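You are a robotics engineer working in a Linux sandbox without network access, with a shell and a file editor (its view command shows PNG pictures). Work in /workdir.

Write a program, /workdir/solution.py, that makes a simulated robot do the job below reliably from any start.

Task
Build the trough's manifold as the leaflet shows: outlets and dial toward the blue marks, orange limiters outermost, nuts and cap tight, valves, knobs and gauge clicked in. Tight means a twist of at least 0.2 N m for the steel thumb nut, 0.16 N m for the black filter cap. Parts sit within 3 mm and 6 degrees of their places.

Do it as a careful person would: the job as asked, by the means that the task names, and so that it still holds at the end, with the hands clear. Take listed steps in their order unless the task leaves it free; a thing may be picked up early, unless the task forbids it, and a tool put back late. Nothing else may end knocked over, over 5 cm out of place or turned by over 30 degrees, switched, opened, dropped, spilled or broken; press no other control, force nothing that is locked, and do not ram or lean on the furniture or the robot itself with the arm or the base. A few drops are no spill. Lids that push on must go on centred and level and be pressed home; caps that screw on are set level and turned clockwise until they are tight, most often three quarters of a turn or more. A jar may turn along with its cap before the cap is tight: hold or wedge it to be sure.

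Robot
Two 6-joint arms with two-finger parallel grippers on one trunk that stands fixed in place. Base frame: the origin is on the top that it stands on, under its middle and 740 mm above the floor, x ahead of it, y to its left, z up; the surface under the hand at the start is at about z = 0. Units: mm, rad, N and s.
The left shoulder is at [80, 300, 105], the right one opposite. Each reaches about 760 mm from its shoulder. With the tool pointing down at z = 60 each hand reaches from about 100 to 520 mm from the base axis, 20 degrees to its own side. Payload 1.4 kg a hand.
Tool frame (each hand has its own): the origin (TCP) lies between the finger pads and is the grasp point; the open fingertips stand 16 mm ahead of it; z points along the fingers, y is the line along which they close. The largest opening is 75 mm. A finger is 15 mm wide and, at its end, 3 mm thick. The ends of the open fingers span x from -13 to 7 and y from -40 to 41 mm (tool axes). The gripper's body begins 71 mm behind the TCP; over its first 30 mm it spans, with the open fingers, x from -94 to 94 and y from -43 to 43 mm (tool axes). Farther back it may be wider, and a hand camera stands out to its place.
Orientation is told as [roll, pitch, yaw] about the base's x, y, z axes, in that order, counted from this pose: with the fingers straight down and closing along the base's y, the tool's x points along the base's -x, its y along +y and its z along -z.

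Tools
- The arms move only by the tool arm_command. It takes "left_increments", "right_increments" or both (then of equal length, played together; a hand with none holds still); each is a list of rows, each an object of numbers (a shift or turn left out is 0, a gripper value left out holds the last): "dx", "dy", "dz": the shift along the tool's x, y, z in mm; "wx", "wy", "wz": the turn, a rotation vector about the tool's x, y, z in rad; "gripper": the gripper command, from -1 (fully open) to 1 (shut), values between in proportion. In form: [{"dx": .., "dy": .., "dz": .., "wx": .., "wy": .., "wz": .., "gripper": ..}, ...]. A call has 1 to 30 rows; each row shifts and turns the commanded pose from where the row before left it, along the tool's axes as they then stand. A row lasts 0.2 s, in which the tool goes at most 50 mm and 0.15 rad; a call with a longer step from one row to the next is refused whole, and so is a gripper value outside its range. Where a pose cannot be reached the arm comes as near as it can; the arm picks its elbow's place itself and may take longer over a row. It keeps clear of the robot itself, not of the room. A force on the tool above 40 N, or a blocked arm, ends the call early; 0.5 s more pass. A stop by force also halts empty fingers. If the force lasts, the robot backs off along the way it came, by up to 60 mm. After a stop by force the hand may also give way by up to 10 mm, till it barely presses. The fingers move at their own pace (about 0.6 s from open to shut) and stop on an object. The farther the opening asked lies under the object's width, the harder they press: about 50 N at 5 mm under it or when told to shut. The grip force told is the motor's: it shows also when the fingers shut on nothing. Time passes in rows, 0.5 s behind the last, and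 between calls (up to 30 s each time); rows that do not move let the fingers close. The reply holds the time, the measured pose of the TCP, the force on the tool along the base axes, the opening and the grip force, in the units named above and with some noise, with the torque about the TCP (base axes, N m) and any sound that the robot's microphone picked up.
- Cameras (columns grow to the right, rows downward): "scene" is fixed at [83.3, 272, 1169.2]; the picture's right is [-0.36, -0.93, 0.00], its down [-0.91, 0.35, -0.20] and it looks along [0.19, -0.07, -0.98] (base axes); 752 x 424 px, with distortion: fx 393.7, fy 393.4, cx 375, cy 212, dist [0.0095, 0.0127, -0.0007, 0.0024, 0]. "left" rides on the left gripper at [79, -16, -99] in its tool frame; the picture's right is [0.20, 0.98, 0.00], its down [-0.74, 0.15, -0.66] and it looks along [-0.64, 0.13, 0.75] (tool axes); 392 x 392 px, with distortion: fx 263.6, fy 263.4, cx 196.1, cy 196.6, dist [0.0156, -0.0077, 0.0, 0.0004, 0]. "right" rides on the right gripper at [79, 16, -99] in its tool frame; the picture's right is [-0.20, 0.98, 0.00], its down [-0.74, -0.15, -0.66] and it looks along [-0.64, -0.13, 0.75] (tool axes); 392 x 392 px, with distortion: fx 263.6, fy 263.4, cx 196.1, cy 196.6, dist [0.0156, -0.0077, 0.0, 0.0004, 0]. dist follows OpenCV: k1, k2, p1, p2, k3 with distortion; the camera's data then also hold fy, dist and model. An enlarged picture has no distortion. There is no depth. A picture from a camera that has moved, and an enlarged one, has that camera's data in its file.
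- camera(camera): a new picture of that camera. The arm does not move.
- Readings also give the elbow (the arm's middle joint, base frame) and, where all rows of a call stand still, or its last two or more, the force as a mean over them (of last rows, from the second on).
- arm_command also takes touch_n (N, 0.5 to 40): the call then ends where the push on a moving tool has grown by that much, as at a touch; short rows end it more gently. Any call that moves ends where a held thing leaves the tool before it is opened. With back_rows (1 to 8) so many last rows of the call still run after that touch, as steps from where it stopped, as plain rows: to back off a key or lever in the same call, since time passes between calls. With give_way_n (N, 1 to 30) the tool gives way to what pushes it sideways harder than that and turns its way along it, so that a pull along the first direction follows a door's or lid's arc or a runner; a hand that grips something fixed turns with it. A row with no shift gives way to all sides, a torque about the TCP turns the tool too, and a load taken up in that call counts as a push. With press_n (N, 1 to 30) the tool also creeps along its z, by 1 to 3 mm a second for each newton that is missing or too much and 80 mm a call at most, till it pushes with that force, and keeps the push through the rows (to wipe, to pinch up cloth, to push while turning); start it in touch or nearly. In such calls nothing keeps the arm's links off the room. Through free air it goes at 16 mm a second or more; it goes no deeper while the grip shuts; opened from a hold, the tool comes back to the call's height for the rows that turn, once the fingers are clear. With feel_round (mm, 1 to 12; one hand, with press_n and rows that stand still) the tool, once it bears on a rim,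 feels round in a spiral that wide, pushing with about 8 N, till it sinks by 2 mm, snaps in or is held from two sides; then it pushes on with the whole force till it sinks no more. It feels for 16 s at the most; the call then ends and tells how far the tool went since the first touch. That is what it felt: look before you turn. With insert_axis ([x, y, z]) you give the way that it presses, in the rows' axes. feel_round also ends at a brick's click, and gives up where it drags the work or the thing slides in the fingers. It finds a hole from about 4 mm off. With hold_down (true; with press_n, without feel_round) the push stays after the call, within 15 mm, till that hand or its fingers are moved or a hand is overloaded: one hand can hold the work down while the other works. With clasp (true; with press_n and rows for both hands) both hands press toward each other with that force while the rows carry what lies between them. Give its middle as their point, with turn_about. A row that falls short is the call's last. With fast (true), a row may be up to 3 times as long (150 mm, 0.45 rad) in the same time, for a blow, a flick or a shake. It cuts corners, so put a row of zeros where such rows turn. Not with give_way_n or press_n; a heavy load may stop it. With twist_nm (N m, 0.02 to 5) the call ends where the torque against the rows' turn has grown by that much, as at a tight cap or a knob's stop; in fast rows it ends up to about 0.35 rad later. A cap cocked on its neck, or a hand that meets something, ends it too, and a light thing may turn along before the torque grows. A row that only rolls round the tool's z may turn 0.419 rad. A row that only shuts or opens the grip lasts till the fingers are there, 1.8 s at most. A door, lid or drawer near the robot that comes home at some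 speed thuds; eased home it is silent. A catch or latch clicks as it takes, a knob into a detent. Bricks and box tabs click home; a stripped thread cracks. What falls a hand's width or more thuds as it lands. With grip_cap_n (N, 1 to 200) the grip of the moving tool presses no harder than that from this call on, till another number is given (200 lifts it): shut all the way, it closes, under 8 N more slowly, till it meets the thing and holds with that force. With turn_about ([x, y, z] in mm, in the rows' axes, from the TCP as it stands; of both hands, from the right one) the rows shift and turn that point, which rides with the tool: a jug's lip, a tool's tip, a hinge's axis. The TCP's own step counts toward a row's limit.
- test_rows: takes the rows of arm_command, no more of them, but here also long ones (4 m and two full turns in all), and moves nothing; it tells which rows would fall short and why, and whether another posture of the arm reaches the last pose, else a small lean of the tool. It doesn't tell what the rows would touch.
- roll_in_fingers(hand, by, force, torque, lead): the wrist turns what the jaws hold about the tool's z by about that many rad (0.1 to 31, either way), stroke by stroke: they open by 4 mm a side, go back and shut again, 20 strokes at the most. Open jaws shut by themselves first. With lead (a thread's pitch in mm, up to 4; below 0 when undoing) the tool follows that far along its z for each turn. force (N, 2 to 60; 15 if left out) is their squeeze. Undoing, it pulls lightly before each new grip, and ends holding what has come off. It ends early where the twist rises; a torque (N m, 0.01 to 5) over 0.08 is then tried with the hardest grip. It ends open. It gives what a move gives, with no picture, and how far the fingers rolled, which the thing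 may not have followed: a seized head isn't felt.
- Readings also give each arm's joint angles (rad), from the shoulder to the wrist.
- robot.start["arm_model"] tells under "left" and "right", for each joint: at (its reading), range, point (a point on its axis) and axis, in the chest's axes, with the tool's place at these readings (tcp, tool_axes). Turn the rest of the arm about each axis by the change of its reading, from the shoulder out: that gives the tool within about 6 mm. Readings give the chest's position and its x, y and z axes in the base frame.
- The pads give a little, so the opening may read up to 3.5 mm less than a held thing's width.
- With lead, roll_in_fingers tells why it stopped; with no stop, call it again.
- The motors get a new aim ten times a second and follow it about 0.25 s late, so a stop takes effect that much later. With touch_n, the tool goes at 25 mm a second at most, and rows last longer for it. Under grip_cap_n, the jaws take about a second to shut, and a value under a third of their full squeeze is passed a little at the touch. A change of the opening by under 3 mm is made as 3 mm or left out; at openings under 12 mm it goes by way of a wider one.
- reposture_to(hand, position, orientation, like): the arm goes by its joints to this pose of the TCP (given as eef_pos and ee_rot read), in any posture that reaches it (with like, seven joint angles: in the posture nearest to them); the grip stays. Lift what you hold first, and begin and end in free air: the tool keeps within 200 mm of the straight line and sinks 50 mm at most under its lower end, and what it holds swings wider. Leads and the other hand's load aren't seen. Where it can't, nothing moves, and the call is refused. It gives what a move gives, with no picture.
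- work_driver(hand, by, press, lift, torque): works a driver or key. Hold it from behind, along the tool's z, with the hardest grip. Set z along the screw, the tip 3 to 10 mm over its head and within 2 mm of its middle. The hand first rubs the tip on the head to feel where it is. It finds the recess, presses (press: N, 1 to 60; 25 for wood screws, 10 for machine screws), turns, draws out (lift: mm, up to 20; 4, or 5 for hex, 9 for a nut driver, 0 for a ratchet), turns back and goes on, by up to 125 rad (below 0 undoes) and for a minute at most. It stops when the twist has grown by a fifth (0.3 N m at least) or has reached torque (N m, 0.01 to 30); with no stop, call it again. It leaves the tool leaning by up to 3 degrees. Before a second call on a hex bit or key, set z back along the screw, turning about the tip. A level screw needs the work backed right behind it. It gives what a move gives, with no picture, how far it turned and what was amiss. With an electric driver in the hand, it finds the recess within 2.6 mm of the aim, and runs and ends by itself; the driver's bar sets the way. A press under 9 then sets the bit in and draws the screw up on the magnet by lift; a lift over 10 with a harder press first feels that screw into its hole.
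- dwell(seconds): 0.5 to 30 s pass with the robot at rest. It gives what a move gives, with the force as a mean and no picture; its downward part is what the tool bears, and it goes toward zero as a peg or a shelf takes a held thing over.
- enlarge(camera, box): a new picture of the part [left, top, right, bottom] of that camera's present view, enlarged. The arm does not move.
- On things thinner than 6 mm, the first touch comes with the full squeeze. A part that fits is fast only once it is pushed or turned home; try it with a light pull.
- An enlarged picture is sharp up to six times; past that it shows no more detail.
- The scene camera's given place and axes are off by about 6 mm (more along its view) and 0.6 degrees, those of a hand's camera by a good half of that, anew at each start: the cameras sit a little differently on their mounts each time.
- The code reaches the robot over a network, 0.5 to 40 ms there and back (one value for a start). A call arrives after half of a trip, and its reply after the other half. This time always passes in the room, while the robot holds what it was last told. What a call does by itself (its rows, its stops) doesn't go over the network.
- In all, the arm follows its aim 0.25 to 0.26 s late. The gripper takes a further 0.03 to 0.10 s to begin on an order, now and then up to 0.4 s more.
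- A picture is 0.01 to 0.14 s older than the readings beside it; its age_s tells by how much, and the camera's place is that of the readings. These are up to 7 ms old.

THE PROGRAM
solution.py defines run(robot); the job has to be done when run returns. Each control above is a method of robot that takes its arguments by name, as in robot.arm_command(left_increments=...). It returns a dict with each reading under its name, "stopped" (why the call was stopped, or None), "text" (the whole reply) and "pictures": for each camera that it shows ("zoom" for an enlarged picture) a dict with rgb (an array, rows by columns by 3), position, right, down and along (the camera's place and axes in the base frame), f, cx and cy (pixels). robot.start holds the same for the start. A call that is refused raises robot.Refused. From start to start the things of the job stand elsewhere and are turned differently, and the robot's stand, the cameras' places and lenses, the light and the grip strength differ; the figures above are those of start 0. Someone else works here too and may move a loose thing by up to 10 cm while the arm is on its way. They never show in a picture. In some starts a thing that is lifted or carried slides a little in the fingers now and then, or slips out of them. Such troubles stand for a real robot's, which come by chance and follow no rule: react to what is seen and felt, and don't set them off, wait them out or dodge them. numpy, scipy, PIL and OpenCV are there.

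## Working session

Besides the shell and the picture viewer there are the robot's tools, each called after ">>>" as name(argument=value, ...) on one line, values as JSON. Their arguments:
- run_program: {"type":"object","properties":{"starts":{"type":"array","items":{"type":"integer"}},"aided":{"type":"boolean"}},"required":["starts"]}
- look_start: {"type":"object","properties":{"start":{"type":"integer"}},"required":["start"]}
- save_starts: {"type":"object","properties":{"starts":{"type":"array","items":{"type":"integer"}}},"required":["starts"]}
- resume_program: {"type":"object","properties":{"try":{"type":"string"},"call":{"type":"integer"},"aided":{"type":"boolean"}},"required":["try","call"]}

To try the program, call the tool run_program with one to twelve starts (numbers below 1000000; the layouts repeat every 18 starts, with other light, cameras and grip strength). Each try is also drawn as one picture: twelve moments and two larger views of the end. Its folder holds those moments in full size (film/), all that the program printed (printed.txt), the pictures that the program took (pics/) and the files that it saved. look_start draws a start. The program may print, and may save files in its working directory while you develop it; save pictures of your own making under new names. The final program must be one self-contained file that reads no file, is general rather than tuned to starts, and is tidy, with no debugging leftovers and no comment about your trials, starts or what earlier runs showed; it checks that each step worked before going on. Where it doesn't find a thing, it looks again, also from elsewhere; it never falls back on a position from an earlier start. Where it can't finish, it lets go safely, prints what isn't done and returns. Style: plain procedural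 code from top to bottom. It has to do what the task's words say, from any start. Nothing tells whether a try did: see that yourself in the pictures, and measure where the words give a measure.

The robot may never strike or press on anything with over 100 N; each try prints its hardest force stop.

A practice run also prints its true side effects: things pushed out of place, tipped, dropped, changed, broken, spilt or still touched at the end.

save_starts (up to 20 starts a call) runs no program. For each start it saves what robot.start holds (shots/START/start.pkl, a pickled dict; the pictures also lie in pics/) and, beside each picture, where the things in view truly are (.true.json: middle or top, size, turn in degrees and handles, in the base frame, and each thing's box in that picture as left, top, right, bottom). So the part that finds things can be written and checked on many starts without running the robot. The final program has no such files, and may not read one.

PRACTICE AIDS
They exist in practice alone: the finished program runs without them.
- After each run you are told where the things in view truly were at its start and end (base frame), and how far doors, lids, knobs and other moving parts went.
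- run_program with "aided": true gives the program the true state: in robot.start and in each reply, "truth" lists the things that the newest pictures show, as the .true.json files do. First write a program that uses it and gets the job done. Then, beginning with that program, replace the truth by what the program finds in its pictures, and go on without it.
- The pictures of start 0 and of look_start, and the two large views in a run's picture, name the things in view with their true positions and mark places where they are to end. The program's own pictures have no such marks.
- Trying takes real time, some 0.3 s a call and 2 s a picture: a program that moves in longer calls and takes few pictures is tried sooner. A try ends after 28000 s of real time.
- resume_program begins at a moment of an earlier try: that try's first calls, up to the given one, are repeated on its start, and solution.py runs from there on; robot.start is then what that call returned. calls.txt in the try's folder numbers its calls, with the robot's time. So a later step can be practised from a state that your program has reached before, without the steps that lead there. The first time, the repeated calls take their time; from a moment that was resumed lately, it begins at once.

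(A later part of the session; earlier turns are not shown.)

```bash
cd /workdir; cat src/p7_plan.py src/p8_handle.py src/p9_job.py
```

```text
# ---------------------------------------------------------------- choosing grips

# For each kind: its width in the fingers, the squeeze, and how far up it the fingertips end from above.
GRIPS = {"limiter": (15.7, 25, 9), "knob": (35, 50, 4), "cap": (37, 50, 13), "filter": (19, 20, 26),
         "valve": (24, 50, 13), "nut": (25, 50, 20), "gauge": (40, 50, 34), "pipe": (24.6, 50, 31)}
# For those that have to be stood up: how far up their axis the fingers cross it when they lie.
CROSSING = {"valve": 19, "nut": 27.5, "gauge": 42}
HOVER = 42


def grip(point, lean, depth, width, cost, frame=np.eye(3)):
    """The tool's pose in a part's axes, its fingertips by depth past a point; lean 0 comes from above."""
    R = frame @ rot(1, -np.radians(lean)) @ DOWN
    return Record(p=point + R[:, 2] * (depth - 16), R=R, width=width, cost=cost)


def flipped(grips):
    """The grips, and the same with the camera on the other side."""
    return grips + [Record(**dict(vars(g), R=g.R @ rot(2, np.pi))) for g in grips]


def grips_for(kind, lying):
    width, _, tips = GRIPS[kind]
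    if kind == "pipe":
        return [grip(np.array([0, OUTLET_Y[0], tips + abs(lean) / 7]), lean, 0, width,
                     0.9 * np.sin(yaw) ** 2 + abs(lean) / 60, rot(2, yaw))
                for yaw in np.radians(np.arange(0, 360, 15)) for lean in (0, -12, -24)]
    if not lying and kind == "gauge":
        return flipped([grip(tips * Z, 0, 0, 21.4, 0, rot(2, np.pi / 2)), grip(tips * Z, 0, 0, width, 0.3)])
    if not lying:
        return [grip((tips + 5 + 5.5 * np.sin(np.radians(abs(lean)))) * Z, lean, 5, width, abs(lean) / 25)
                for lean in (0, -10, -20, -30, -38, -45)]
    grips = [grip(CROSSING[kind] * Z, lean, 5.5, width, 0) for lean in np.arange(35, 130, 5)]
    if kind == "gauge":
        grips += [grip(42 * Z, lean, 5.5, width, 0.1, rot(0, spin))
                  for lean in range(45, 136, 15) for spin in (-0.9, -0.45, 0.45, 0.9)]
    else:
        tall = SIZES[kind][0]
        grips += [grip(tall / 2 * Z, lean, 4.5, tall, 0.6, rot(0, np.pi / 2)) for lean in range(45, 136, 15)]
    return flipped(grips)


def is_lying(part):
    return part.R[2, 2] < 0.8


def spun(p, R, step=10):
    """A pose, turned about its own z in steps, with no cost for any of them."""
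    turns = R @ rot(2, np.radians(np.arange(0, 360, step)))
    return Record(p=np.tile(p, (len(turns), 1)), R=turns, cost=np.zeros(len(turns)))


def only(p, R):
    return Record(p=p[None], R=R[None], cost=np.zeros(1))


def same_poses(part):
    """The poses that can't be told from the part's own."""
    if part.kind in ("pipe", "gauge"):
        return only(part.p, part.R)
    if not is_lying(part):
        return spun(part.p, part.R)
    spins = np.array([0, -0.18, 0.18, -0.36, 0.36])
    return Record(p=np.tile(part.p, (5, 1)), R=part.R @ rot(2, spins), cost=1.5 * abs(spins))


def merits(arm, part, poses, grips, play):
    """For each pose of a part and each grip: how well the arm can come down to it, from above 0 to 3."""
    merit = np.zeros((len(poses.p), len(grips)))
    for width in {g.width for g in grips}:
        some = [i for i, g in enumerate(grips) if g.width == width]
        p = poses.p[:, None] + apply(poses.R[:, None], [grips[i].p for i in some])
        R = poses.R[:, None] @ np.array([grips[i].R for i in some])
        q = solve(arm, p, R)
        margin = joint_margin(arm, q)
        good = margin > 0.025
        if good.any():
            q = np.linspace(q[good], over(arm, q[good], HOVER), 3)
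            gap = clearance(arm, q, width + play, skip=[part]).min(0)
            room = clearance(arm, q[0] - SHOULDER_JOINT * 0.02, width + play + 8, skip=[part])
            value = 1 + np.minimum(margin[good] / 0.25, 1) + np.clip(np.minimum(room / 9, gap / 2.5), 0, 1)
            merit[np.ix_(np.arange(len(p)), some)] += np.bincount(np.flatnonzero(good), value * (gap > 0.8),
                                                                  good.size).reshape(good.shape)
    return np.where(merit > 0, np.maximum(merit - poses.cost[:, None] - [g.cost for g in grips], 0.01), 0)


def best_move(arm, part, starts, goals, grips):
    """The best way for an arm to take a part from one of the starts to one of the goals, or None."""
    taking = merits(arm, part, starts, grips, 16)
    usable = np.flatnonzero(taking.any(0))
    if not len(usable):
        return None
    taking, grips = taking[:, usable], [grips[i] for i in usable]
    setting = merits(arm, part, goals, grips, 8)
    if goals.R[0, 2, 2] > 0.8 > starts.R[0, 2, 2]:
        setting *= [abs(g.R[2, 1]) < 0.01 for g in grips]
    merit = np.minimum(taking.max(0), setting.max(0)) * (0.7 + 0.05 * (taking.max(0) + setting.max(0)))
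    if not merit.any():
        return None
    g = merit.argmax()
    i, j = taking[:, g].argmax(), setting[:, g].argmax()
    return Record(arm=arm, grip=grips[g], merit=merit[g], start=(starts.p[i], starts.R[i]), goal=(goals.p[j], goals.R[j]))


def direct_move(part, goals):
    moves = [best_move(arm, part, same_poses(part), goals, grips_for(part.kind, is_lying(part))) for arm in world.arms]
    return max(filter(None, moves), key=lambda move: move.merit, default=None)


def free_spots(part):
    """Points of the bench with room for a part, the roomiest first."""
    points = GRID[::8, ::8].reshape(-1, 3)
    points = points[on_bench(points) & (points[:, 0] > 130)]
    room = np.minimum(block_gaps(points + 5 * Z, obstacles([part])), room_gaps(points + 99 * Z))
    room = np.minimum(room, 70) - 0.12 * abs(np.min([length(points - arm.base) for arm in world.arms], 0) - 310)
    spots = []
    for i in np.argsort(-room):
        if room[i] > 22 and all(length(points[i] - spot) > 55 for spot in spots):
            spots.append(points[i])
    return spots


def relay_move(part, goals, enough):
    """A move to a free spot on the bench from which the part can then be taken to its goal, or None."""
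    lying, best = is_lying(part), None
    grips = grips_for(part.kind, lying)
    for spot in free_spots(part)[:40]:
        for p, R in resting_poses(part.kind, spot)[:24:2]:
            staged = Record(**dict(vars(part), p=p, R=R))
            world.parts[:] = [staged if other is part else other for other in world.parts]
            onward = direct_move(staged, goals)
            world.parts[:] = [part if other is staged else other for other in world.parts]
            if onward and (best is None or onward.merit > best.merit):
                move = direct_move(part, same_poses(staged))
                if move:
                    move.merit = min(move.merit, onward.merit)
                    best = move if best is None or move.merit > best.merit else best
        if best and best.merit > enough:
            break
    return best


# ---------------------------------------------------------------- taking parts

def levelled(R):
    """A lying part's axes, turned about its z so that its x points down."""
    return R @ rot(2, heading(-R[2]))


def note_rest(part, p, R):
    """Keeps where a part rests on the bench."""
    if part.kind == "pipe":
        R = rot(2, heading(R[:, 0]))
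    elif abs(R[2, 2]) > 0.95 and part.kind != "gauge":
        R = np.eye(3) if R[2, 2] > 0 else DOWN
    elif abs(R[2, 2]) < 0.8:
        R = levelled(R)
    part.p, part.R = p, R


def close_up_of(arm, kind, p, R, spare):
    if kind == "pipe":
        return close_up(arm, p + R @ [0, OUTLET_Y[0], 40], 110)
    return close_up(arm, middle_of(kind, p, R), length(SIZES[kind]) / 2 + spare)


def seen_at(arm, kind, p, R, within=8, covers=(), height_doubt=1.5):
    """The fit of a part in a close-up of the pose at which it is expected."""
    view = close_up_of(arm, kind, p, R, 6 + within)
    tilt = 0.012 if abs(R[2, 2]) > 0.95 else 0.04
    fit = find_shape(view, SHAPES[kind], [(p, R)], within, [6, 6, height_doubt, tilt, tilt, 0.1], covers)
    trace("  see", kind, fit.p - p, round(fit.share, 2), round(fit.colour, 2), round(fit.count))
    return fit


def search(part):
    """Finds a part that is not where it was, first near that place, then all over the bench."""
    last, part.p = part.last if part.p is None else part.p, None
    part.last = last
    if part.kind == "pipe":
        world.photos = []
        for arm in world.arms:
            sweep(arm, bench_cells(last, 260), 4)
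        return find_pipe()
    arms = sorted(world.arms, key=lambda arm: length(arm.base - last))
    for arm, radius, count in [(arms[0], 130, 2), (arms[0], 220, 4), (arms[1], 220, 3),
                               (arms[0], 2000, 12), (arms[1], 2000, 12)]:
        world.sightings = []
        sweep(arm, bench_cells(last, radius), count, part)
        for sighting in sorted(world.sightings, key=lambda s: -s.weight):
            p, R = sighted_pose(sighting)
            if sighting.kind == part.kind and not is_known(middle_of(part.kind, p, R)):
                trace("  found", part.kind, p, sighting.tilt)
                return note_rest(part, p, R)
    raise Trouble("a %s is lost" % part.kind)


def gripped(pose, grip):
    """The tool's pose for a grip on a part at a pose."""
    return pose[0] + pose[1] @ grip.p, pose[1] @ grip.R


def come_near(arm, p, R, opening=None):
    """Takes the hand to a little way before a pose, from where its camera sees what lies there."""
    backs = np.array([p - back * R[:, 2] + lift * Z for back, lift in ((42, 4), (30, 16), (15, 30))])
    q, gap = room_for(arm, backs, R, max(arm.width, opening or 0), load_balls(arm))
    q = q[(gap > 3) & (joint_margin(arm, q) > 0.01)]
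    travel(arm, q[0] if len(q) else over(arm, solve(arm, p, R), HOVER), opening)
    rest(0.5)


def close_on(arm, part, p, R, width):
    """Comes down to a pose and shuts the fingers on a part of that width."""
    poise(arm, p, R, 8, 2)
    sink(arm, p[2])
    set_opening(arm, 0, GRIPS[part.kind][1])
    trace("  gripped", part.kind, (arm.p - p) @ R, arm.width, world.reply[arm.name + "_grip_force"])
    if abs(arm.width + 1.5 - width) > 4:
        raise Trouble("the fingers missed the %s" % part.kind)


def take(part, move):
    """Looks at a part from near by, grips it and lifts it."""
    arm, grip = move.arm, move.grip
    come_near(arm, *gripped(move.start, grip), grip.width + 16)
    fit = seen_at(arm, part.kind, part.p, part.R)
    if not is_clear(fit):
        search(part)
        raise Trouble("the %s was not where it had been" % part.kind)
    before = part.R
    note_rest(part, fit.p, fit.R)
    start = part.p, part.R @ before.T @ move.start[1]
    close_on(arm, part, *gripped(start, grip), grip.width)
    arm.held = Record(part=part, p=(start[0] - arm.p) @ arm.R, R=arm.R.T @ start[1], width=arm.width)
    part.last, part.p = part.p, None
    rise(arm, HOVER)
    rest(0.5)
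    measure_held(arm)


def held_pose(arm):
    return arm.p + arm.R @ arm.held.p, arm.R @ arm.held.R


def hand_pose(arm, p, R):
    """The tool's pose that puts the held part at a pose."""
    R = R @ arm.held.R.T
    return p - R @ arm.held.p, R


def is_empty(arm):
    return arm.width < 0.5 * arm.held.width


def measure_held(arm):
    """Sees how the part sits in the fingers, in which it may have slid or turned."""
    held, kind = arm.held, arm.held.part.kind
    if is_empty(arm):
        raise Trouble("the %s slipped out of the fingers" % kind)
    view = close_up_of(arm, kind, *held_pose(arm), 12)
    view.p, view.R = (view.p - view.tool_p) @ view.tool_R, view.tool_R.T @ view.R
    view.tool_p, view.tool_R = np.zeros(3), np.eye(3)
    spread = [3, 3, 3, 0.03, 0.06, 0.03]
    fit = find_shape(view, SHAPES[kind], [(held.p, held.R)], 6, spread)
    if fit.share < 0.7:
        turns = rot(1, np.arange(-0.6, 0.61, 0.15))
        slid = find_shape(view, SHAPES[kind], [(12 * Z + T @ (held.p - 12 * Z), T @ held.R) for T in turns], 14, spread)
        fit = slid if slid.share > fit.share + 0.08 else fit
    trace("  held", fit.p - held.p, (turn_vector(fit.R @ held.R.T) * 1000).round(), round(fit.share, 2), round(fit.count), arm.width)
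    if fit.share < 0.45:
        raise Trouble("the %s sits badly in the fingers" % kind)
    held.p, held.R = fit.p, fit.R


# ---------------------------------------------------------------- setting parts down

def let_go(arm, spare=11):
    """Opens the fingers a little and goes up."""
    if arm.held:
        part = arm.held.part
        part.p, part.R = held_pose(arm)
    set_opening(arm, min(arm.width + spare, 75))
    arm.held = None
    rise(arm, HOVER)
    rest(0.5)


def lay_down(arm, p, R):
    """Sets the held part on the bench."""
    part = arm.held.part
    travel(arm, over(arm, solve(arm, *hand_pose(arm, p, R)), HOVER))
    rest(0.5)
    measure_held(arm)
    hand_p, hand_R = hand_pose(arm, p, R)
    poise(arm, hand_p, hand_R, 8, 5)
    sink(arm, hand_p[2] - 1.5, tries=2)
    let_go(arm, 15)
    note_rest(part, np.r_[part.p[:2], p[2]], part.R)


def fetch(parts, goals):
    """Gets one of these parts into a hand that can take it to one of the goals. Returns that move."""
    for part in parts:
        if part.p is None:
            search(part)
    for _ in range(4):
        move, final = best_of(direct_move(part, goals) for part in parts), True
        if move is None or move.merit < 1.5:
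            relay = best_of(relay_move(part, goals, 2.0) for part in ([move.part] if move else parts))
            if relay and (move is None or relay.merit > move.merit + 0.3):
                move, final = relay, False
        if move is None:
            break
        trace(move.part.kind, move.arm.name, round(move.merit, 1), "final" if final else "relay", move.part.p,
              round(tilt_of(-move.start[1] @ move.grip.R)), round(tilt_of(-move.goal[1] @ move.grip.R)), world.reply["t"])
        take(move.part, move)
        if final:
            return move
        lay_down(move.arm, *move.goal)
    raise Trouble("no hand can take the %s to its place" % parts[0].kind)


# ---------------------------------------------------------------- setting parts in

def assembly(with_board=False):
    """All that has been set on the board and can be seen, as (shape, p, R)."""
    built = [(SHAPES[part.kind], part.p, part.R) for part in world.parts if part.placed and part.kind != "limiter"]
    return built + [(SHAPES["board"], world.board.p, world.board.R)] * with_board


def site_at(y, z):
    """A point on the line through the studs, with the shape of the things round it."""
    point, R = on_board(0, y, z), world.board.R
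    things = assembly(with_board=y in LUG_Y or not world.pipe.placed)
    form = joined([(form, (p - point) @ R, R.T @ axes) for form, p, axes in things], 200)
    return Record(form=form, p=point, R=R, expected=point, doubt=5, radius=52, feet=np.zeros((1, 3)))


def measure_site(arm, site):
    """Corrects a site's pose by a close-up, so that it agrees with where this hand is taken to be."""
    view = close_up(arm, site.p, site.radius)
    covers = [] if arm.held is None else [(SHAPES[arm.held.part.kind], *held_pose(arm))]
    spread = [site.doubt, site.doubt, min(site.doubt, 2), 0.005, 0.005, 0.007]
    fit = find_shape(view, site.form, [(site.expected, world.board.R)], 2 * site.doubt, spread, covers)
    trace("  site", fit.p - site.p, (turn_vector(fit.R @ site.R.T) * 1000).round(), round(fit.share, 2), round(fit.count))
    if fit.share > 0.45 and fit.count > 30:
        site.p, site.R = fit.p, fit.R
        if site.doubt > 1:
            site.expected, site.doubt = fit.p, 1
    elif site.doubt > 1:
        world.board.in_doubt = True
        raise Trouble("the board is not where it had been")


def depths_in(arm, site):
    """How far each foot of the held part has gone below a site."""
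    p, R = held_pose(arm)
    return (site.p - p + site.feet @ (site.R - R).T)[:, 2]


def rock(arm):
    """Turns the held pipe to and fro about the upright, so that a lug that bears on its stud slips over it."""
    turns = rot(2, 0.09 * np.sin(np.arange(1, 25) * np.pi / 6) * np.linspace(0.6, 1, 24))
    glide(arm, solve(arm, arm.p, turns @ arm.R), push=0.7 * WEIGHTS["pipe"])


def set_in(arm, site, R, depth):
    """Lowers the held part by about depth into a site, and tries anew where it stays on the rim."""
    come_near(arm, *hand_pose(arm, site.p, R))
    entry = min(depth, 6)
    for offset in (0, 0, 2 * X, -2 * X, 2 * Y, -2 * Y):
        for within in (4, 1):
            measure_held(arm)
            measure_site(arm, site)
            poise(arm, *hand_pose(arm, site.p + offset, site.R @ world.board.R.T @ R), 7, within)
        sink(arm, arm.p[2] + depths_in(arm, site).mean() - entry, tries=2)
        trace("  entry", depths_in(arm, site))
        if len(site.feet) > 1 and depths_in(arm, site).min() < 3.5:
            rock(arm)
            trace("  rocked", depths_in(arm, site))
        if depths_in(arm, site).min() > 3:
            if depth > entry + 1:
                glide(arm, line_to(arm, arm.p + (depths_in(arm, site).mean() - depth) * Z, step=4), push=1, stride=5)
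                trace("  depth", depths_in(arm, site))
            if depths_in(arm, site).min() > depth - 6:
                return
        rise(arm, 14 + depths_in(arm, site).max())
    raise Trouble("the %s does not go in" % arm.held.part.kind)


# ---------------------------------------------------------------- screwing and pressing

def turning_range(arm, part, p, width):
    """The longest run of angles about the upright through which the hand can turn over a point."""
    angles = np.arange(-2.0, 2.01, 0.125) - heading(p - arm.base)
    q, gap = room_for(arm, p, DOWN @ rot(2, -angles)[::-1][::-1].swapaxes(1, 2), width + 14, skip=[part])
    good = np.r_[False, (gap > 1) & (joint_margin(arm, q) > 0.05), False]
    ends = np.flatnonzero(np.diff(good)).reshape(-1, 2)
    return max((angles[a:b] for a, b in ends), key=len, default=angles[:0])
```

```bash
cd /workdir; cat dev/dbg.py dev/x.py dev/h.py dev/cks.py dev/mk.sh; for f in dev/e1.py dev/e2.py dev/e3.py dev/e4.py dev/e5.py; do echo "#### $f"; cat $f; done; cat /tmp/plan.py; ls runs ck /tmp/*.pkl
```

```text
# ================= development only
import pickle, time, os, glob, traceback
np.set_printoptions(precision=1, suppress=True, linewidth=200)
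LOG, MOVES = [], []
trace = print
_view_of = view_of
def view_of(arm, picture):
    v = _view_of(arm, picture)
    pic = dict(picture); pic['rgb'] = cv2.imencode('.png', picture['rgb'])[1]
    LOG.append(dict(arm=arm.name, pic=pic, width=arm.width, errors=arm.errors.copy(), wood=arm.wood.copy(), t=world.reply['t'], tag=getattr(world, 'tag', None),
                    held=arm.held and (arm.held.part.kind, arm.held.p, arm.held.R)))
    v.index = len(LOG) - 1
    return v
_close_up = close_up
def close_up(*a, **k):
    v = _close_up(*a, **k); LOG[-1]['range'] = v.range
    return v
_find_shape = find_shape
def find_shape(view, form, poses, within, spread, covers=(), tries=3):
    fit = _find_shape(view, form, poses, within, spread, covers, tries)
    if world.pipe is not None:
        LOG[view.index].setdefault('fits', []).append(dict(form=form, poses=poses, within=within, spread=spread, covers=covers, fit=fit, cam=(view.p, view.R, view.tool_p, view.tool_R)))
    return fit
_take_readings = take_readings
def take_readings(reply):
    _take_readings(reply)
    MOVES.append(dict({k: v for k, v in reply.items() if k != 'pictures'}, aims=[a.aim for a in world.arms], reads=[a.read for a in world.arms], tag=getattr(world, 'tag', None)))
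    return reply
class Counter:
    def __init__(self, robot): self.r, self.n = robot, 0
    def __getattr__(self, k):
        v = getattr(self.r, k)
        if k in ('start', 'Refused'): return v
        def f(**kw):
            self.n += 1
            return v(**kw)
        return f
def frozen():
    return {k: v for k, v in vars(world).items() if k not in ('robot', 'photos')}
def save():
    pickle.dump(dict(world=frozen(), log=LOG, moves=MOVES), open('log.pkl', 'wb'))
def _key(r): return np.r_[r['t'], r['left_eef_pos'], r['right_eef_pos']]
def checkpoint(name):
    rest(0.5)
    run = os.path.basename(os.getcwd())
    print('CHECKPOINT', name, 'call', world.robot.n, 't', world.reply['t'])
    data = pickle.dumps(dict(frozen(), calls=world.robot.n))
    pickle.dump((_key(world.reply), data), open(f'/workdir/ck/{run}_{name}.pkl', 'wb'))
def begin(robot):
    """True if resumed"""
    if robot.start.get('t', 0) < 1:
        set_up(Counter(robot)); return False
    found = [(pickle.load(open(f, 'rb')), f) for f in sorted(glob.glob('/workdir/ck/*.pkl'))[::-1]]
    (key, data), f = min(found, key=lambda x: length(x[0][0] - _key(robot.start)))
    print('resumed', f, length(key - _key(robot.start)).round(1))
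    assert length(key - _key(robot.start)) < 3
    vars(world).update(pickle.loads(data)); world.robot = Counter(robot); world.robot.n = world.calls; world.photos = []
    take_readings(robot.start)
    return True
def extra(reply):
    return [l for l in reply['text'].split('\n') if not l.startswith(('t:', 'left_', 'right_', 'chest', 'left joints', 'right joints'))]
def told(arm, name, reply, before, t):
    arm.aim = arm.read.copy()
    print(name, arm.p - before, 'roll', round(arm.q[5], 2), 'F', arm.force, 'T', reply[arm.name + '_ft_torque'], 'w', arm.width, reply['stopped'], round(reply['t'] - t, 1), extra(reply))
    return reply
def xpress(arm, force, seconds=2, **options):
    before = arm.p.copy(); t = world.reply['t']
    reply = take_readings(world.robot.arm_command(**{arm.name + "_increments": [dict(dz=0.0)] * int(seconds / 0.2)}, press_n=force, insert_axis=(-Z @ arm.R).tolist(), **options))
    return told(arm, f'press {force} {options}', reply, before, t)
def xroll(arm, **options):
    before = arm.p.copy(); t = world.reply['t']
    return told(arm, f'roll {options}', take_readings(world.robot.roll_in_fingers(hand=arm.name, **options)), before, t)
def status(arm, name, p=None):
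    print(name, 'off', arm.p - (0 if p is None else p), 'lag', ((arm.aim - arm.read) * 1000).round(), 'roll', round(arm.q[5], 2), 'F', arm.force, 'Tz', world.reply[arm.name + '_ft_torque'][2], 'w', arm.width, world.reply['stopped'], extra(world.reply))
"""offline harness"""
import pickle,sys,glob,json,time
sys.path.insert(0,'/workdir/dev')
for _f in sorted(glob.glob('/workdir/src/p*.py')): exec(compile(open(_f).read(),_f,'exec'))
from mont import mont
trace=print
np.set_printoptions(precision=2,suppress=True,linewidth=220)
TRUTH=pickle.load(open('/workdir/dev/truth18.pkl','rb'))
def boot(s):
    d=pickle.load(open(f'/workdir/shots/{s%18}/start.pkl','rb'))
    set_up(Record(start=d)); return world.arms
def armof(n): return world.arms[n=='right']
def overlay(view,items,scale=1):
    im=cv2.resize(view.rgb[:,:,::-1].copy(),None,fx=scale,fy=scale,interpolation=cv2.INTER_CUBIC)
    for item in items:
        pts,px,n=outline(view,*item)
        if len(px)==0: continue
        pl,cl=edges_near(view,px,n,2);met=((abs(pl)<1.4)&(cl>0)).any(1)
        for u,ok in zip(px,met):
            cv2.circle(im,tuple(np.rint(((u+.5)*scale-.5)*16).astype(int)),16,(0,255,0) if ok else (0,0,255),-1,cv2.LINE_AA,4)
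    return im

PAL=dict(blue=(255,0,0),green=(0,255,0),orange=(0,80,255),brass=(0,220,255),white=(255,255,255),black=(160,0,160))
def classmap(view):
    m=colours_of(view.arm,cv2.GaussianBlur(view.rgb,(0,0),0.8));im=np.zeros(view.rgb.shape,np.float32)+m['grey'][...,None]*110
    for k,c in PAL.items(): im=im*(1-m[k][...,None])+m[k][...,None]*c
    return im.astype(np.uint8)
def load(run):
    d=pickle.load(open(f'/workdir/runs/{run}/log.pkl','rb'))
    vars(world).clear();vars(world).update(d['world']);world.log=d['log'];world.moves=d['moves'];world.photos=[];return d['log']
def loadck(name):
    vars(world).clear();vars(world).update(pickle.loads(pickle.load(open(f'/workdir/ck/{name}.pkl','rb'))[1]));world.photos=[]
def fitview(i,k=-1,scale=1):
    v=getview(i);f=world.log[i]['fits'][k];v.p,v.R,v.tool_p,v.tool_R=f['cam'];return v,f
def fitimg(i,k=-1):
    if 'fits' not in world.log[i]: return getview(i).rgb[:,:,::-1].copy()
    v,f=fitview(i,k);return overlay(v,[(f['form'],f['fit'].p,f['fit'].R,f['covers'])])
def sheet(idx,cols=4,w=None,out='/tmp/a.png'): mont([fitimg(i) for i in idx],out,cols,w,[str(i%len(world.log)) for i in idx])
def getview(i,keep=False):
    e=world.log[i];arm=armof(e['arm']);arm.width=e['width'];arm.wood=e['wood']
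    if not keep: arm.errors=e['errors'].copy()
    v=view_of(arm,dict(e['pic'],rgb=cv2.imdecode(e['pic']['rgb'],1)));v.index=i;v.tag=e['tag'];v.range=e.get('range',220 if v.f>270 else 300);return v

KN={'mesh filter':'filter','flow limiter':'limiter','thumb nut':'nut','filter cap':'cap','valve head':'valve','valve knob':'knob','gauge':'gauge'}
def truth_of(s): return [(k,np.array(t['centre']),t) for t in TRUTH[s%18] for n,k in KN.items() if n in t['name']]
import pickle,glob,sys,os
for f in sorted(glob.glob('/workdir/ck/*.pkl')):
    n=os.path.basename(f)[:-4]
    if len(sys.argv)>1 and not any(n.startswith(a) for a in sys.argv[1:]): continue
    t=pickle.load(open(f,'rb'))[0][0];run='_'.join(n.split('_')[:2])
    c=[l.split() for l in open(f'/workdir/runs/{run}/calls.txt')]
    print(n,t,[l[0] for l in c if l[0].isdigit() and abs(float(l[1])-t)<0.11 and l[3]=='dwell'])
#!/bin/bash
cd /workdir; cat src/p*.py dev/dbg.py "$@" > solution.py
#### dev/e1.py
def run(robot):
    setup(robot)
    go('right',[330,-330,170],Ry(-0.2)@DOWN)
    go('left',[250,500,170],Rz(0.85)@Ry(-0.2)@DOWN)
    def views(h,nm,X,dist=140,half=48):
        for pit,yaw in ((0.05,0),(-0.45,0.9),(-0.3,-0.9)):
            R=Rz(radial(h,X)+yaw)@Ry(pit)@DOWN
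            p=view_pose(h,X,R,dist,(196,70))
            if p[2]<62: p=view_pose(h,X,R,dist+(62-p[2])*1.5,(196,70))
            try:
                rep(h,p+[0,0,40],R);go(h,p,R)
            except robot.Refused as e:
                print(nm,pit,e); continue
            call('dwell',seconds=0.5)
            zoom_at(h,X,nm,half if nm!='gauge' else 70)
            go(h,p+[0,0,50],R)
    views('left','gauge',[337,433,11]);views('left','nut',[262,434,11]);views('left','valve',[173,155,12]+np.zeros(3))
    rep('left',[330,300,170],Ry(-0.2)@DOWN)
    views('right','valve',[224,-84,12]);views('right','knob',[277,-193,8]);views('right','lim',[242,-281,9],half=33)
    for R in (DOWN,Rz(1.0)@DOWN,Rz(-0.6)@DOWN):
        go('right',[260,-260,110],R);go('right',[260,-260,110],R,grip=-1);call('dwell',seconds=0.5)
        p=snap('scene','s');u=proj(p,[260,-260,150]);snap('scene','f',[u[0]-150,u[1]-85,u[0]+150,u[1]+85])
        u=proj(p,[260,-260,110]);snap('scene','f',[u[0]-80,u[1]-45,u[0]+80,u[1]+45])
    for g in (-1,0,0.5,1):
        call('arm_command',right_increments=[{'gripper':g}]*4);snap('right','g',[100,90,300,290]);print(S.r['right_grip_width'])
    save()
#### dev/e2.py
def run(robot):
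    set_up(robot)
    try:
        find_board()
        cells = GRID[4::10, 4::10].reshape(-1, 3); cells = cells[on_bench(cells)] + 10 * Z
        for arm in world.arms:
            t0 = time.time()
            q = viewpoints(arm, 12000); show = would_show(arm, q, cells)
            print(arm.name, len(q), len(cells), show.any(0).sum(), time.time() - t0)
            want = np.ones(len(cells)); chosen = []
            for k in range(10):
                i = (show @ want).argmax(); chosen.append(q[i]); print(k, show[i].sum(), (show[i] @ want).round(1), end='; '); want[show[i]] *= 0.25; show[i] = False
            while chosen:
                i = int(np.argmin([abs(c - arm.q).max() for c in chosen])); goal = chosen.pop(i)
                try: travel(arm, goal)
                except Trouble as e: print(e); continue
                robot.dwell(seconds=0.5)
                world.tag = ('survey',)
                view = photo(arm); learn_wood(view)
                for sc, col, pl in spots(view)[:9]:
                    world.tag = ('spot', col, pl, sc, view.index)
                    close_up(arm, pl, 40)
            park(arm)
    finally:
        save()
#### dev/e3.py
def run(robot):
    set_up(robot)
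    try:
        t0=time.process_time()
        survey()
        print(len(world.parts), 'parts', len(world.sightings), 'sightings', world.reply['t'], time.process_time()-t0)
        sc, mid, R = find_bar(["brass"], 30, (15, 165), np.arange(-90, 90, 2))
        print('pipe', sc, mid, heading(R[:, 0]))
        world.parts.append(Record(kind='pipe', colour='brass', p=mid, R=R, placed=False))
        for name, pt, r in [('pipe', mid + R @ [0, y, z], 50) for y, z in ((160, 10), (95, 30), (0, 30), (-100, 30), (-160, 10))] + [('stud', on_board(0, y, 10), 35) for y in (175, -175)] + [('marks', on_board(-48, -52), 90), ('h1', on_board(110, 300), 45), ('h4', on_board(79, -350), 110)]:
            for way in (unit(Z - 0.7 * X), unit(Z + 0.6 * Y)):
                try: arm = look_at(pt, 200, from_way=way)
                except Trouble as e: print(name, e); continue
                world.tag = (name, pt, 'photo'); photo(arm)
                world.tag = (name, pt, 'zoom'); close_up(arm, pt, r)
    finally:
        save()
#### dev/e4.py
def run(robot):
    if not begin(robot): survey(); checkpoint('survey')
    try:
        mount_pipe()
        checkpoint('pipe')
    finally:
        save()
#### dev/e5.py
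def after(arm, part, site, z):
    rest(0.5)
    fit = seen_at(arm, part.kind, np.r_[site.p[:2], site.p[2] - z], part.R, 8, [(SHAPES['pipe'], world.pipe.p, world.pipe.R)])
    print('AFTER', part.kind, fit.p - site.p, fit.R[:, 2], round(fit.share, 2), round(fit.colour, 2), round(fit.count), tr(arm, part.kind))
    return fit
def tr(arm, kind):
    return [(t['yaw'], t['tilt'], t['centre']) for t in world.robot.camera(camera=arm.name).get('truth', []) if kind in t['name'] and t['centre'][2] > 50]
def run(robot):
    if not begin(robot): survey(); checkpoint('survey')
    try:
        arm = world.arms[0]
        part = next_part('knob'); print(part.p)
        arm, site = bring(part, OUTLET_Y[0], 82, 8)
        q, p0 = arm.q.copy(), arm.p.copy()
        for f in (5, 10, 15, 20, 25, 30, 0, -5, 0):
            push_down(arm, q, f); print(f, depths_in(arm, site), arm.force, extra(world.reply), tr(arm, 'knob'))
        let_go(arm); part.R = np.eye(3)
        fit = after(arm, part, site, 10)
        part.p, part.placed = on_board(0, OUTLET_Y[0], 72), True
        checkpoint('knob1')
        part = next_part('gauge'); print(part.p)
        arm, site = bring(part, GAUGE_Y, RIM, 6)
        print('lean', tilt_of(-arm.R), 'spin', np.degrees(heading(held_pose(arm)[1][:, 0])))
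        let_go(arm)
        fit = after(arm, part, site, 8)
        part.p, part.R = fit.p, fit.R
        checkpoint('gaugeon')
    finally:
        save()
exec(open('/workdir/dev/h.py').read())
def desc(m):
    R=m.start[1]@m.grip.R;R2=m.goal[1]@m.grip.R
    return f"{m.arm.name[0]}{m.merit:.1f}/{np.degrees(np.arccos(-R[2,2])):.0f}>{np.degrees(np.arccos(-R2[2,2])):.0f}"
def do(part,goals,out):
    t0=time.time();txt=part.kind[:3]+':'
    for k in range(3):
        m=direct_move(part,goals)
        if not m or m.merit<1.6:
            r=relay_move(part,goals,2.0)
            if r and (not m or r.merit>m.merit+0.3):
                txt+=desc(r)+'+';note_rest(part,*r.goal);continue
        break
    if m: txt+=desc(m);part.p,part.R=m.goal
    else: txt+='NONE'+str(part.p.round());part.p,part.R=goals.p[0],goals.R[0]
    part.placed=True;out.append(txt+(f'[{time.time()-t0:.0f}s]' if time.time()-t0>2 else ''))
def nxt(kind,colour=None): return [p for p in world.parts if p.kind==kind and not p.placed and colour in(None,p.colour)][0]
for s in map(int,sys.argv[1:]):
    vars(world).update(pickle.load(open(f'/tmp/w{s}.pkl','rb')));out=[];B=world.board
    do(world.pipe,only(B.p,B.R),out)
    for y in LUG_Y: do(nxt('nut'),spun(on_board(0,y,10),B.R),out)
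    do(nxt('filter'),spun(on_board(0,FILTER_Y,30),B.R),out);do(nxt('cap'),spun(on_board(0,FILTER_Y,43),B.R),out)
    for y,c in zip(OUTLET_Y,'orange green green orange'.split()): p=nxt('limiter',c);do(p,spun(on_board(0,y,47.5),B.R),out);p.p=on_board(0,y,26)
    for y in OUTLET_Y: do(nxt('valve'),spun(on_board(0,y,46),B.R),out)
    for y in OUTLET_Y: do(nxt('knob'),spun(on_board(0,y,72),B.R),out)
    hs=[spun(on_board(x,y+h,HOLDER_TOP-9-BOARD_TOP),B.R) for (x,y),_,holes in HOLDERS for h in holes]
    g=nxt('gauge');do(g,Record(**{k:np.concatenate([getattr(h,k) for h in hs]) for k in('p','R','cost')}),out)
    do(g,only(on_board(0,GAUGE_Y,45),B.R@rot(2,np.pi)),out)
    print(s,' '.join(out))
/tmp/cal2.pkl
/tmp/cal20.pkl
/tmp/cal25.pkl
/tmp/cal38.pkl
/tmp/cal7.pkl
/tmp/fits0.pkl
/tmp/fits1.pkl
/tmp/fits11.pkl
/tmp/fits17.pkl
/tmp/fits5.pkl
/tmp/fits8.pkl
/tmp/ov_cap.pkl
/tmp/ov_filter.pkl
/tmp/ov_gauge.pkl
/tmp/ov_knob.pkl
/tmp/ov_limiter.pkl
/tmp/ov_nut.pkl
/tmp/ov_valve.pkl
/tmp/w0.pkl
/tmp/w10.pkl
/tmp/w11.pkl
/tmp/w17.pkl
/tmp/w5.pkl
/tmp/w7.pkl
/tmp/x2.pkl
/tmp/x20.pkl
/tmp/x25.pkl
/tmp/x38.pkl
/tmp/x7.pkl

ck:
015_start0_survey.pkl
015_start10_survey.pkl
015_start11_survey.pkl
015_start5_survey.pkl
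015_start7_survey.pkl
016_start0_pipe.pkl
018_start0_nut1on.pkl
018_start0_nutover.pkl
019_start0_nutgrip.pkl
020_start0_nut4.pkl
021_start0_nut10.pkl
023_start0_capon.pkl
023_start0_filter.pkl
023_start0_lim2.pkl
025_start0_cap5.pkl
025_start0_capdone.pkl
028_start0_valve1.pkl
028_start0_valveon.pkl
029_start0_gaugeon.pkl
029_start0_knob1.pkl

runs:
002_start1
003_start7
004_start7
005_start7
006_start7
007_start1
007_start13
007_start2
008_start2
008_start20
008_start25
008_start38
008_start7
009_start6
010_start6
011_start6
012_start8
013_start0
013_start1
013_start11
013_start17
013_start5
013_start8
014_start0
014_start17
014_start5
015_start0
015_start10
015_start11
015_start17
015_start5
015_start7
016_start0
017_start0
018_start0
019_start0
020_start0
021_start0
022_start0
023_start0
024_start0
025_start0
026_start0
027_start0
028_start0
029_start0
```

View /workdir/start0/pics/000_scene.png

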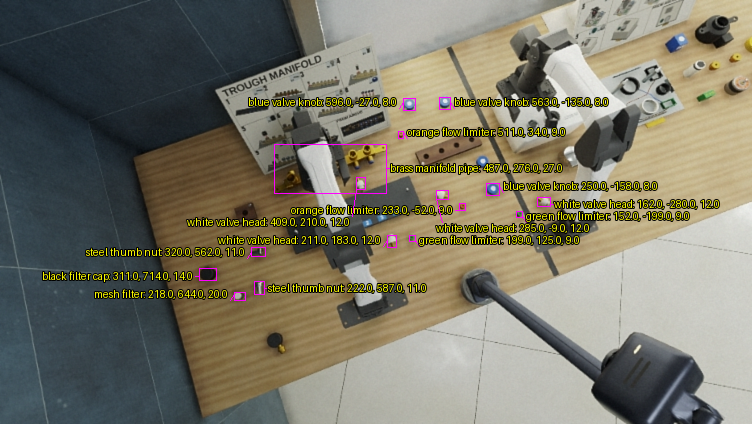

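```bash
cd /workdir; ls runs/021_start0 runs/025_start0 runs/029_start0; cat runs/021_start0/printed.txt | cut -c1-220 | tail -60
```

```text
runs/021_start0:
calls.txt
film
film.png
log.pkl
pics
printed.txt
solution.py

runs/025_start0:
calls.txt
film
film.png
log.pkl
pics
printed.txt
solution.py

runs/029_start0:
calls.txt
film
film.png
log.pkl
pics
printed.txt
solution.py
resumed /workdir/ck/020_start0_nut4.pkl 0.2
12 [15, 0.1, 15, 0.06, 18, 0.06] nut [333.7 435.9  19.3]
12 [16, 0.05, 16, 0.1, 11, 0.11] nut [333.2 435.4  18.7]
12 [16, 0.07, 15, 0.1, 20, 0.05] nut [333.  435.9  17.9]
12 [15, 0.08, 16, 0.07, 16, 0.07] nut [333.3 435.7  17.3]
12 [16, 0.11, 18, 0.07, 11, 0.08] nut [333.3 435.8  17.1]
12 [15, 0.06, 15, 0.06, 25, 0.06] nut [333.3 435.8  16.4]
CHECKPOINT nut10 call 375 t 457.5
12 [14, 0.08, 23, 0.17, 32, 0.08] nut [333.4 435.5  16.1]
12 [20, 0.07, 31, 0.15, 29, 0.17] nut [333.1 435.6  15.8]
12 [20, 0.05, 28, 0.19, 28, 0.15] nut [333.  435.8  15.6]
20 [17, 0.08, 37, 0.11, 31, 0.19] nut [333.4 435.3  15.8]
30 [29, 0.13, 37, 0.15, 49, 0.21] nut [333.4 435.3  15.9]
45 [67, 0.54, 52, 0.38, 35, 0.19] nut [333.5 435.1  15.6]
```

```bash
cd /workdir; cat runs/025_start0/printed.txt | cut -c1-220 | tail -50; cat runs/029_start0/printed.txt | cut -c1-220 | tail -50
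```

```text
resumed /workdir/ck/023_start0_capon.pkl 0.2
0.2447886888714311
[(-158.0, 75.0)]
[(-158.0, 75.0)]
grip 19.2 36.0 [ 1.1 -0.5  3.4]
   11 0.09 (-5.0, 74.0);
grip 18.4 36.4 [ 1.6 -0.9  2.9]
   13 0.08 (150.0, 73.0);
grip 18.4 36.4 [ 1.6 -1.9  2.6]
   18 0.07 (-56.0, 72.0);
grip 18.9 36.4 [ 1.1 -1.2  2.9]
   17 0.08 (99.0, 71.0);
grip 18.0 36.0 [ 2.2 -1.7  2.7]
   20 0.11 (-106.0, 70.0);
CHECKPOINT cap5 call 507 t 676.1
grip 18.1 36.0 [ 2.2 -1.5  2.1]
   29 0.15 (-139.0, 70.0);   51 0.36 (-158.0, 70.0);   44 0.27 (-159.0, 70.0);   53 0.5 (-159.0, 70.0);   45 0.33 (-159.0, 70.0);   55 0.41 (-159.0, 70.0);
grip 19.0 36.4 [ 2.6 -1.5  2.3]
   49 0.41 (-159.0, 70.0);   43 0.36 (-159.0, 70.0);   38 0.25 (-159.0, 70.0);   stopped: stopped in row 5 (left hand): the held thing left the tool; the commanded pose is now the measured one
   0 -0.02 stopped in row 5 (left hand): the held thing left the tool; the commanded pose is now the measured one (-158.0, 70.0);   13 0.09 (-158.0, 70.0);   1 0.01 (-158.0, 70.0);
grip 18.5 36.4 [-1.2 -1.5 -0.4]
   46 0.44 (-158.0, 70.0);   41 0.33 (-158.0, 70.0);   35 0.31 (-158.0, 70.0);   29 0.19 (-158.0, 70.0);   26 0.21 (-158.0, 70.0);   47 0.41 (-158.0, 70.0);
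grip 19.5 36.0 [-1.6 -0.9  0.8]
   90 0.39 (-158.0, 70.0);   89 0.39 (-158.0, 70.0);   84 0.32 (-158.0, 70.0);   77 0.24 (-158.0, 70.0);   74 0.19 (-158.0, 70.0);   87 0.33 (-158.0, 70.0);
grip 18.4 36.0 [-1.3 -0.4 -0. ]
   94 0.43 (-158.0, 70.0);   88 0.35 (-158.0, 70.0);   89 0.32 (-158.0, 70.0);   81 0.17 (-158.0, 70.0);   stopped: stopped in row 5 (left hand): the held thing left the tool; the commanded pose is now the measured one
   0 0.0 stopped in row 5 (left hand): the held thing left the tool; the commanded pose is now the measured one (-158.0, 70.0);   3 0.08 (-158.0, 70.0);
grip 49.6 35.6 [-1.9 -2.4 -1.3]
   97 0.94 (-158.0, 70.0);   75 0.62 (-158.0, 70.0);   59 0.51 (-159.0, 70.0);   84 0.89 (-160.0, 70.0);   stopped: stopped in row 5 (left hand): the held thing left the tool; the commanded pose is now the measured one
   0 0.02 stopped in row 5 (left hand): the held thing left the tool; the commanded pose is now the measured one (-163.0, 70.0);   5 0.15 (-163.0, 70.0);
grip 50.1 36.0 [12.4 -1.   3.5]
   133 1.06 (-162.0, 70.0);   23 0.0 (-162.0, 70.0);   stopped: stopped in row 1 (left hand): the held thing left the tool; the commanded pose is now the measured one
   0 0.0 stopped in row 1 (left hand): the held thing left the tool; the commanded pose is now the measured one (-162.0, 70.0);   3 0.06 (-162.0, 70.0);   -14 0.07 (-162.0, 70.0);   -12 0.06 (-162.0, 70.0);
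CHECKPOINT capdone call 575 t 814.9
resumed /workdir/ck/028_start0_valve1.pkl 0.3
[ 333.4 -171.9    0. ]
knob left 2.0 final [ 333.4 -171.9    0. ]
  see knob [-2.3  2.9 -1.5] 0.96 0.96 212
  settled [ 1.7 -0.6 -0.5] [  2.  11. -19.   7.  -0.  -1.]
  at grip [ 0.9 -0.5  1.8] [ 2.  -0.4 -3. ]
  width 33.1 49.6
  held [2.8 0.1 0.4] [ -7.1 -19.4  -1.4] 0.94 181 33.1
  held [ 0.1 -0.  -0.1] [1.2 3.  0.2] 0.92 188 33.1
  site [-0.1 -0.8  0.5] [-2.1  5.2  5.7] 0.79 136
  settled [-1.2  0.8  1.2] [ 2. -1. -5.  9. -3.  4.]
  site [ 0.1 -1.2  0. ] [ 2.4 -2.3 -2.4] 0.77 101
  settled [ 1.2 -0.2  0.6] [-0.  1. -3. -2.  2.  0.]
  settled [-0.1 -0.1 -0.2] [ 1. -3.  5. -4.  1. -2.]
  entry [3.5]
  depth [3.8]
5 [10.2] [0.7 0.2 4.7] [] [(-87.0, 1, [335.0, 276.0, 93.0])]
10 [11.1] [-0.7 -0.7  9.4] [] [(-87.0, 1, [335.0, 276.0, 93.0])]
15 [12.5] [-0.3  0.1 15. ] ['heard: snap'] [(-87.0, 1, [335.0, 276.0, 92.0])]
20 [13.] [-0.6  1.2 18.4] [] [(-87.0, 1, [335.0, 276.0, 92.0])]
25 [13.4] [-0.9  0.9 22.9] [] [(-87.0, 1, [335.0, 276.0, 92.0])]
30 [15.8] [ 1.2  0.3 26.7] [] [(-87.0, 1, [335.0, 276.0, 92.0])]
0 [10.] [-0.7  0.1 -4.8] [] [(-87.0, 0, [335.0, 276.0, 92.0])]
-5 [9.] [-0.5  0.4 -9.7] [] [(-87.0, 0, [335.0, 276.0, 92.0])]
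0 [10.2] [-0.5  0.5 -5.9] [] [(-87.0, 0, [335.0, 276.0, 92.0])]
AFTER knob [ -0.5   0.9 -10.5] [ 0. -0.  1.] 0.95 0.97 205 [(-87.0, 0, [335.0, 276.0, 92.0])]
CHECKPOINT knob1 call 618 t 793.9
[ 29.1 585.1  11.9]
gauge left 2.9 final [ 29.1 585.1  11.9]
  see gauge [-4.2 -2.9  3.1] 0.83 0.99 161
  settled [ 1.3  0.8 -1. ] [-2.  8. -7.  3.  3. -2.]
  at grip [-0.2  0.2  1. ] [ 7.3  1.5 -2.9]
  width 38.9 49.9
  held [-1.5  0.3 -0.9] [-9.2  7.7 -6.2] 0.82 158 38.9
  held [-0.1  0.   0.1] [-1.3  2.9 -0.1] 0.78 151 38.9
  site [ 0.1  3.4 -0.4] [0.1 3.8 7.2] 0.74 144
  settled [-0.4 -0.1 -0.7] [ 1.  3. -1.  8. -0. 10.]
  site [1.1 0.3 0.8] [ 4.7  2.2 -3.5] 0.76 150
  settled [-0.2  0.   0.5] [ 1. -5.  3. -5. -1. -8.]
  entry [6.2]
  depth [6.2]
lean 75.14629450173219 spin -40.47972422505069
AFTER gauge [ 1.3 -1.8 -7.9] [0. 0. 1.] 0.79 0.94 98 [(51.0, 0, [334.0, 326.0, 89.0])]
CHECKPOINT gaugeon call 646 t 827.9
```

```bash
cd /workdir; for r in 021_start0 025_start0 028_start0; do echo "### $r"; awk '/^def status/{f=1;next} f' runs/$r/solution.py | tail -n +2; done; echo; awk '/^def mount_pipe/,/^# =====/' runs/016_start0/solution.py | head -40; cat runs/028_start0/printed.txt | cut -c1-200 | tail -40
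```

```text
### 021_start0
def run(robot):
    if not begin(robot): survey(); checkpoint('survey')
    try:
        nut = [p for p in world.parts if p.kind == 'nut' and p.placed][0]
        arm = world.arms[0]
        p = np.array([333.8, 435.8, 20 + 22 + 16])
        R0 = rot(2, 0.4) @ DOWN
        def path(a, b, p):
            n = int(abs(b - a) / 0.125) + 1
            return solve(arm, p, R0 @ rot(2, np.linspace(a, b, n + 1)[1:]))
        for k, force in enumerate([12] * 9 + [20, 30, 45]):
            set_opening(arm, 0, force)
            out = []
            for a in (-1.8, -0.6, 0.6):
                glide(arm, path(a, a + 1.2, p - Z)); out += [round((arm.aim - arm.read)[5] * 1000), world.reply['left_ft_torque'][2], *extra(world.reply)]
            set_opening(arm, 36)
            glide(arm, path(1.8, -1.8, p))
            fit = seen_at(arm, 'nut', nut.p, nut.R)
            print(force, out, 'nut', fit.p)
            nut.p = fit.p
            p[2] = max(fit.p[2], 15.5) + 38.5
            if k == 5: checkpoint('nut10')
    finally:
        save()
### 025_start0
def run(robot):
    if not begin(robot): survey(); checkpoint('survey')
    try:
        arm = world.arms[0]
        p, R0 = arm.p.copy(), arm.R.copy()
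        centre = held_pose(arm)[0]
        R0 = rot(2, heading(R0[:, 1]) - np.pi / 2) @ DOWN
        p[:2] = centre[:2]
        p[2] -= 3
        roll0 = arm.q[5]
        print(roll0)
        def path(a, b, p):
            n = int(abs(b - a) / 0.125) + 1
            return solve(arm, p, R0 @ rot(2, np.linspace(a, b, n + 1)[1:] - roll0))
        def tr():
            return [(t['yaw'], t['centre'][2]) for t in robot.camera(camera='left').get('truth', []) if 'cap' in t['name']]
        print(tr())
        set_opening(arm, 50); arm.held = None
        glide(arm, path(roll0, -1.8, p))
        print(tr())
        for k, force in enumerate([20] * 10 + [200, 200]):
            set_opening(arm, 0, force)
            print('grip', world.reply['left_grip_force'], arm.width, arm.p - p)
            for a in ([-1.8] if k < 5 else np.arange(-1.8, 1.7, 0.6)):
                glide(arm, path(a, a + (3.6 if k < 5 else 0.6), p - Z), push=2); print('  ', round((arm.aim - arm.read)[5] * 1000), world.reply['left_ft_torque'][2], *extra(world.reply), *tr(), end=';')
            set_opening(arm, 50)
            p[2] -= 1
            glide(arm, path(1.8, -1.8, p))
            print()
            if k == 4: checkpoint('cap5')
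        checkpoint('capdone')
    finally:
        save()
### 028_start0
def after(arm, part, site, z):
    rest(0.5)
    fit = seen_at(arm, part.kind, np.r_[site.p[:2], site.p[2] - z], part.R, 8, [(SHAPES['pipe'], world.pipe.p, world.pipe.R)])
    print('AFTER', part.kind, fit.p - site.p, fit.R[:, 2], round(fit.share, 2), round(fit.colour, 2), round(fit.count), tr(arm, part.kind))
    return fit
def tr(arm, kind):
    return [(t['yaw'], t['tilt'], t['centre']) for t in world.robot.camera(camera=arm.name).get('truth', []) if kind in t['name'] and t['centre'][2] > 50]
def run(robot):
    if not begin(robot): survey(); checkpoint('survey')
    try:
        arm = world.arms[0]
        cap = next_part('cap'); cap.p, cap.R, cap.placed = on_board(0, FILTER_Y, 44), np.eye(3), True
        f = [p for p in world.parts if p.kind == 'filter'][0]; f.p = on_board(0, FILTER_Y, 26)
        rise(arm, 50)
        part = next_part('valve'); print(part.p)
        arm, site = bring(part, OUTLET_Y[0], RIM, 5)
        print('lean', tilt_of(-arm.R))
        let_go(arm); part.R = np.eye(3)
        fit = after(arm, part, site, 5)
        part.p = fit.p
        checkpoint('valveon')
        move = best_move(arm, part, same_poses(part), same_poses(part), grips_for('valve', False))
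        p, R = gripped(move.start, move.grip)
        print('lean', tilt_of(-R))
        travel(arm, over(arm, solve(arm, p, R), 30), opening=36)
        fit = after(arm, part, site, 5)
        p, R = gripped((fit.p, move.start[1]), move.grip)
        poise(arm, p, R, 8, 1.5); sink(arm, p[2])
        set_opening(arm, 0)
        q, p0 = arm.q.copy(), arm.p.copy()
        for f in (5, 10, 15, 20, 25, 30, 0, -5, 0):
            push_down(arm, q, f); print(f, arm.p - p0, round(tilt_of(-arm.R), 1), arm.force, extra(world.reply), tr(arm, 'valve'))
        set_opening(arm, 36); rise(arm, 40)
        fit = after(arm, part, site, 9)
        part.p, part.placed = on_board(0, OUTLET_Y[0], 45), True
        checkpoint('valve1')
    finally:
        save()

def mount_pipe():
    board, pipe = world.board, world.pipe
    move = fetch(pipe, only(board.p, board.R))
    site = site_on([(SHAPES["board"], board.p, board.R)], on_board(0, 0, 24))
    site.radius = 150
    set_in(move.arm, site, board.R, 24, feet=np.array([[0, y, 0] for y in LUG_Y]))
    let_go(move.arm)
    pipe.p, pipe.R, pipe.placed = board.p, board.R, True


# ================= development only
resumed /workdir/ck/025_start0_cap5.pkl 0.2
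[291.7   2.8  11.7]
valve left 3.0 final [291.7   2.8  11.7]
  see valve [-0.8  0.2  0.9] 0.78 0.91 135
  settled [4.  1.2 1.5] [ 7.  3. -8.  7. -9.  6.]
  settled [ 2.1 -1.   1.1] [  4.   8. -17.  11.  -0.   2.]
  at grip [0.8 1.9 1.9] [ 7.9  4.  -1.8]
  width 22.3 50.2
  held [1.2 2.3 0.9] [ 0.9 -0.4 -2.5] 0.75 140 22.3
  held [ 0.1  0.  -0. ] [-0.1 -0.   0.4] 0.85 156 22.3
  site [-1.1 -2.2 -1.4] [ 0.6 10.5  7.8] 0.77 128
  settled [ 1.  -1.3 -0.8] [ -1.  -1.   4. -17.   1.  11.]
  site [ 1.2 -1.7 -0. ] [-1.8 -4.6 -3.5] 0.7 122
  entry [5.6]
  depth [5.6]
lean 69.77928320128397
AFTER valve [-0.7  0.5 -7.3] [0. 0. 1.] 0.68 0.75 67 [(-129.0, 0, [335.0, 276.0, 77.0])]
CHECKPOINT valveon call 537 t 716.6
lean 0.0
AFTER valve [-0.7  4.5 -6.8] [-0. -0.  1.] 0.84 0.92 158 [(-129.0, 0, [335.0, 276.0, 77.0])]
  settled [-0.8 -0.8 -0.2] [-2. -1.  3.  0.  2. -1.]
5 [ 0.7  0.6 -0.4] 0.4 [-0.4 -0.3  6. ] [] [(-129.0, 0, [335.0, 276.0, 77.0])]
10 [ 0.7  0.1 -1.4] 0.5 [-1.7  1.1 11.4] [] [(-129.0, 0, [335.0, 276.0, 77.0])]
15 [ 0.9  0.8 -1.4] 0.5 [ 0.9 -0.7 17.8] [] [(-129.0, 0, [335.0, 276.0, 77.0])]
20 [ 0.9  0.4 -1.8] 0.5 [-1.  -0.2 20.6] [] [(-129.0, 0, [335.0, 276.0, 77.0])]
25 [ 1.2  0.3 -3.1] 0.8 [-1.9  0.5 25.5] ['heard: snap'] [(-129.0, 0, [335.0, 276.0, 76.0])]
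30 [-0.3  1.2 -5.3] 1.2 [-0.6 -1.2 27.8] [] [(-129.0, 0, [335.0, 276.0, 76.0])]
0 [ 0.6 -0.1 -0.8] 0.6 [ 1.7 -0.8  0.4] [] [(-129.0, 0, [335.0, 276.0, 76.0])]
-5 [-0.5  0.1 -0. ] 0.9 [ 0.6 -0.1 -7. ] [] [(-129.0, 0, [335.0, 275.0, 76.0])]
0 [ 0.8  0.3 -0.9] 0.6 [ 1.4  0.8 -1.2] [] [(-129.0, 0, [335.0, 275.0, 76.0])]
AFTER valve [-0.5  3.4 -7.6] [-0.  0.  1.] 0.8 0.93 150 [(-129.0, 0, [335.0, 275.0, 76.0])]
CHECKPOINT valve1 call 569 t 740.5
```

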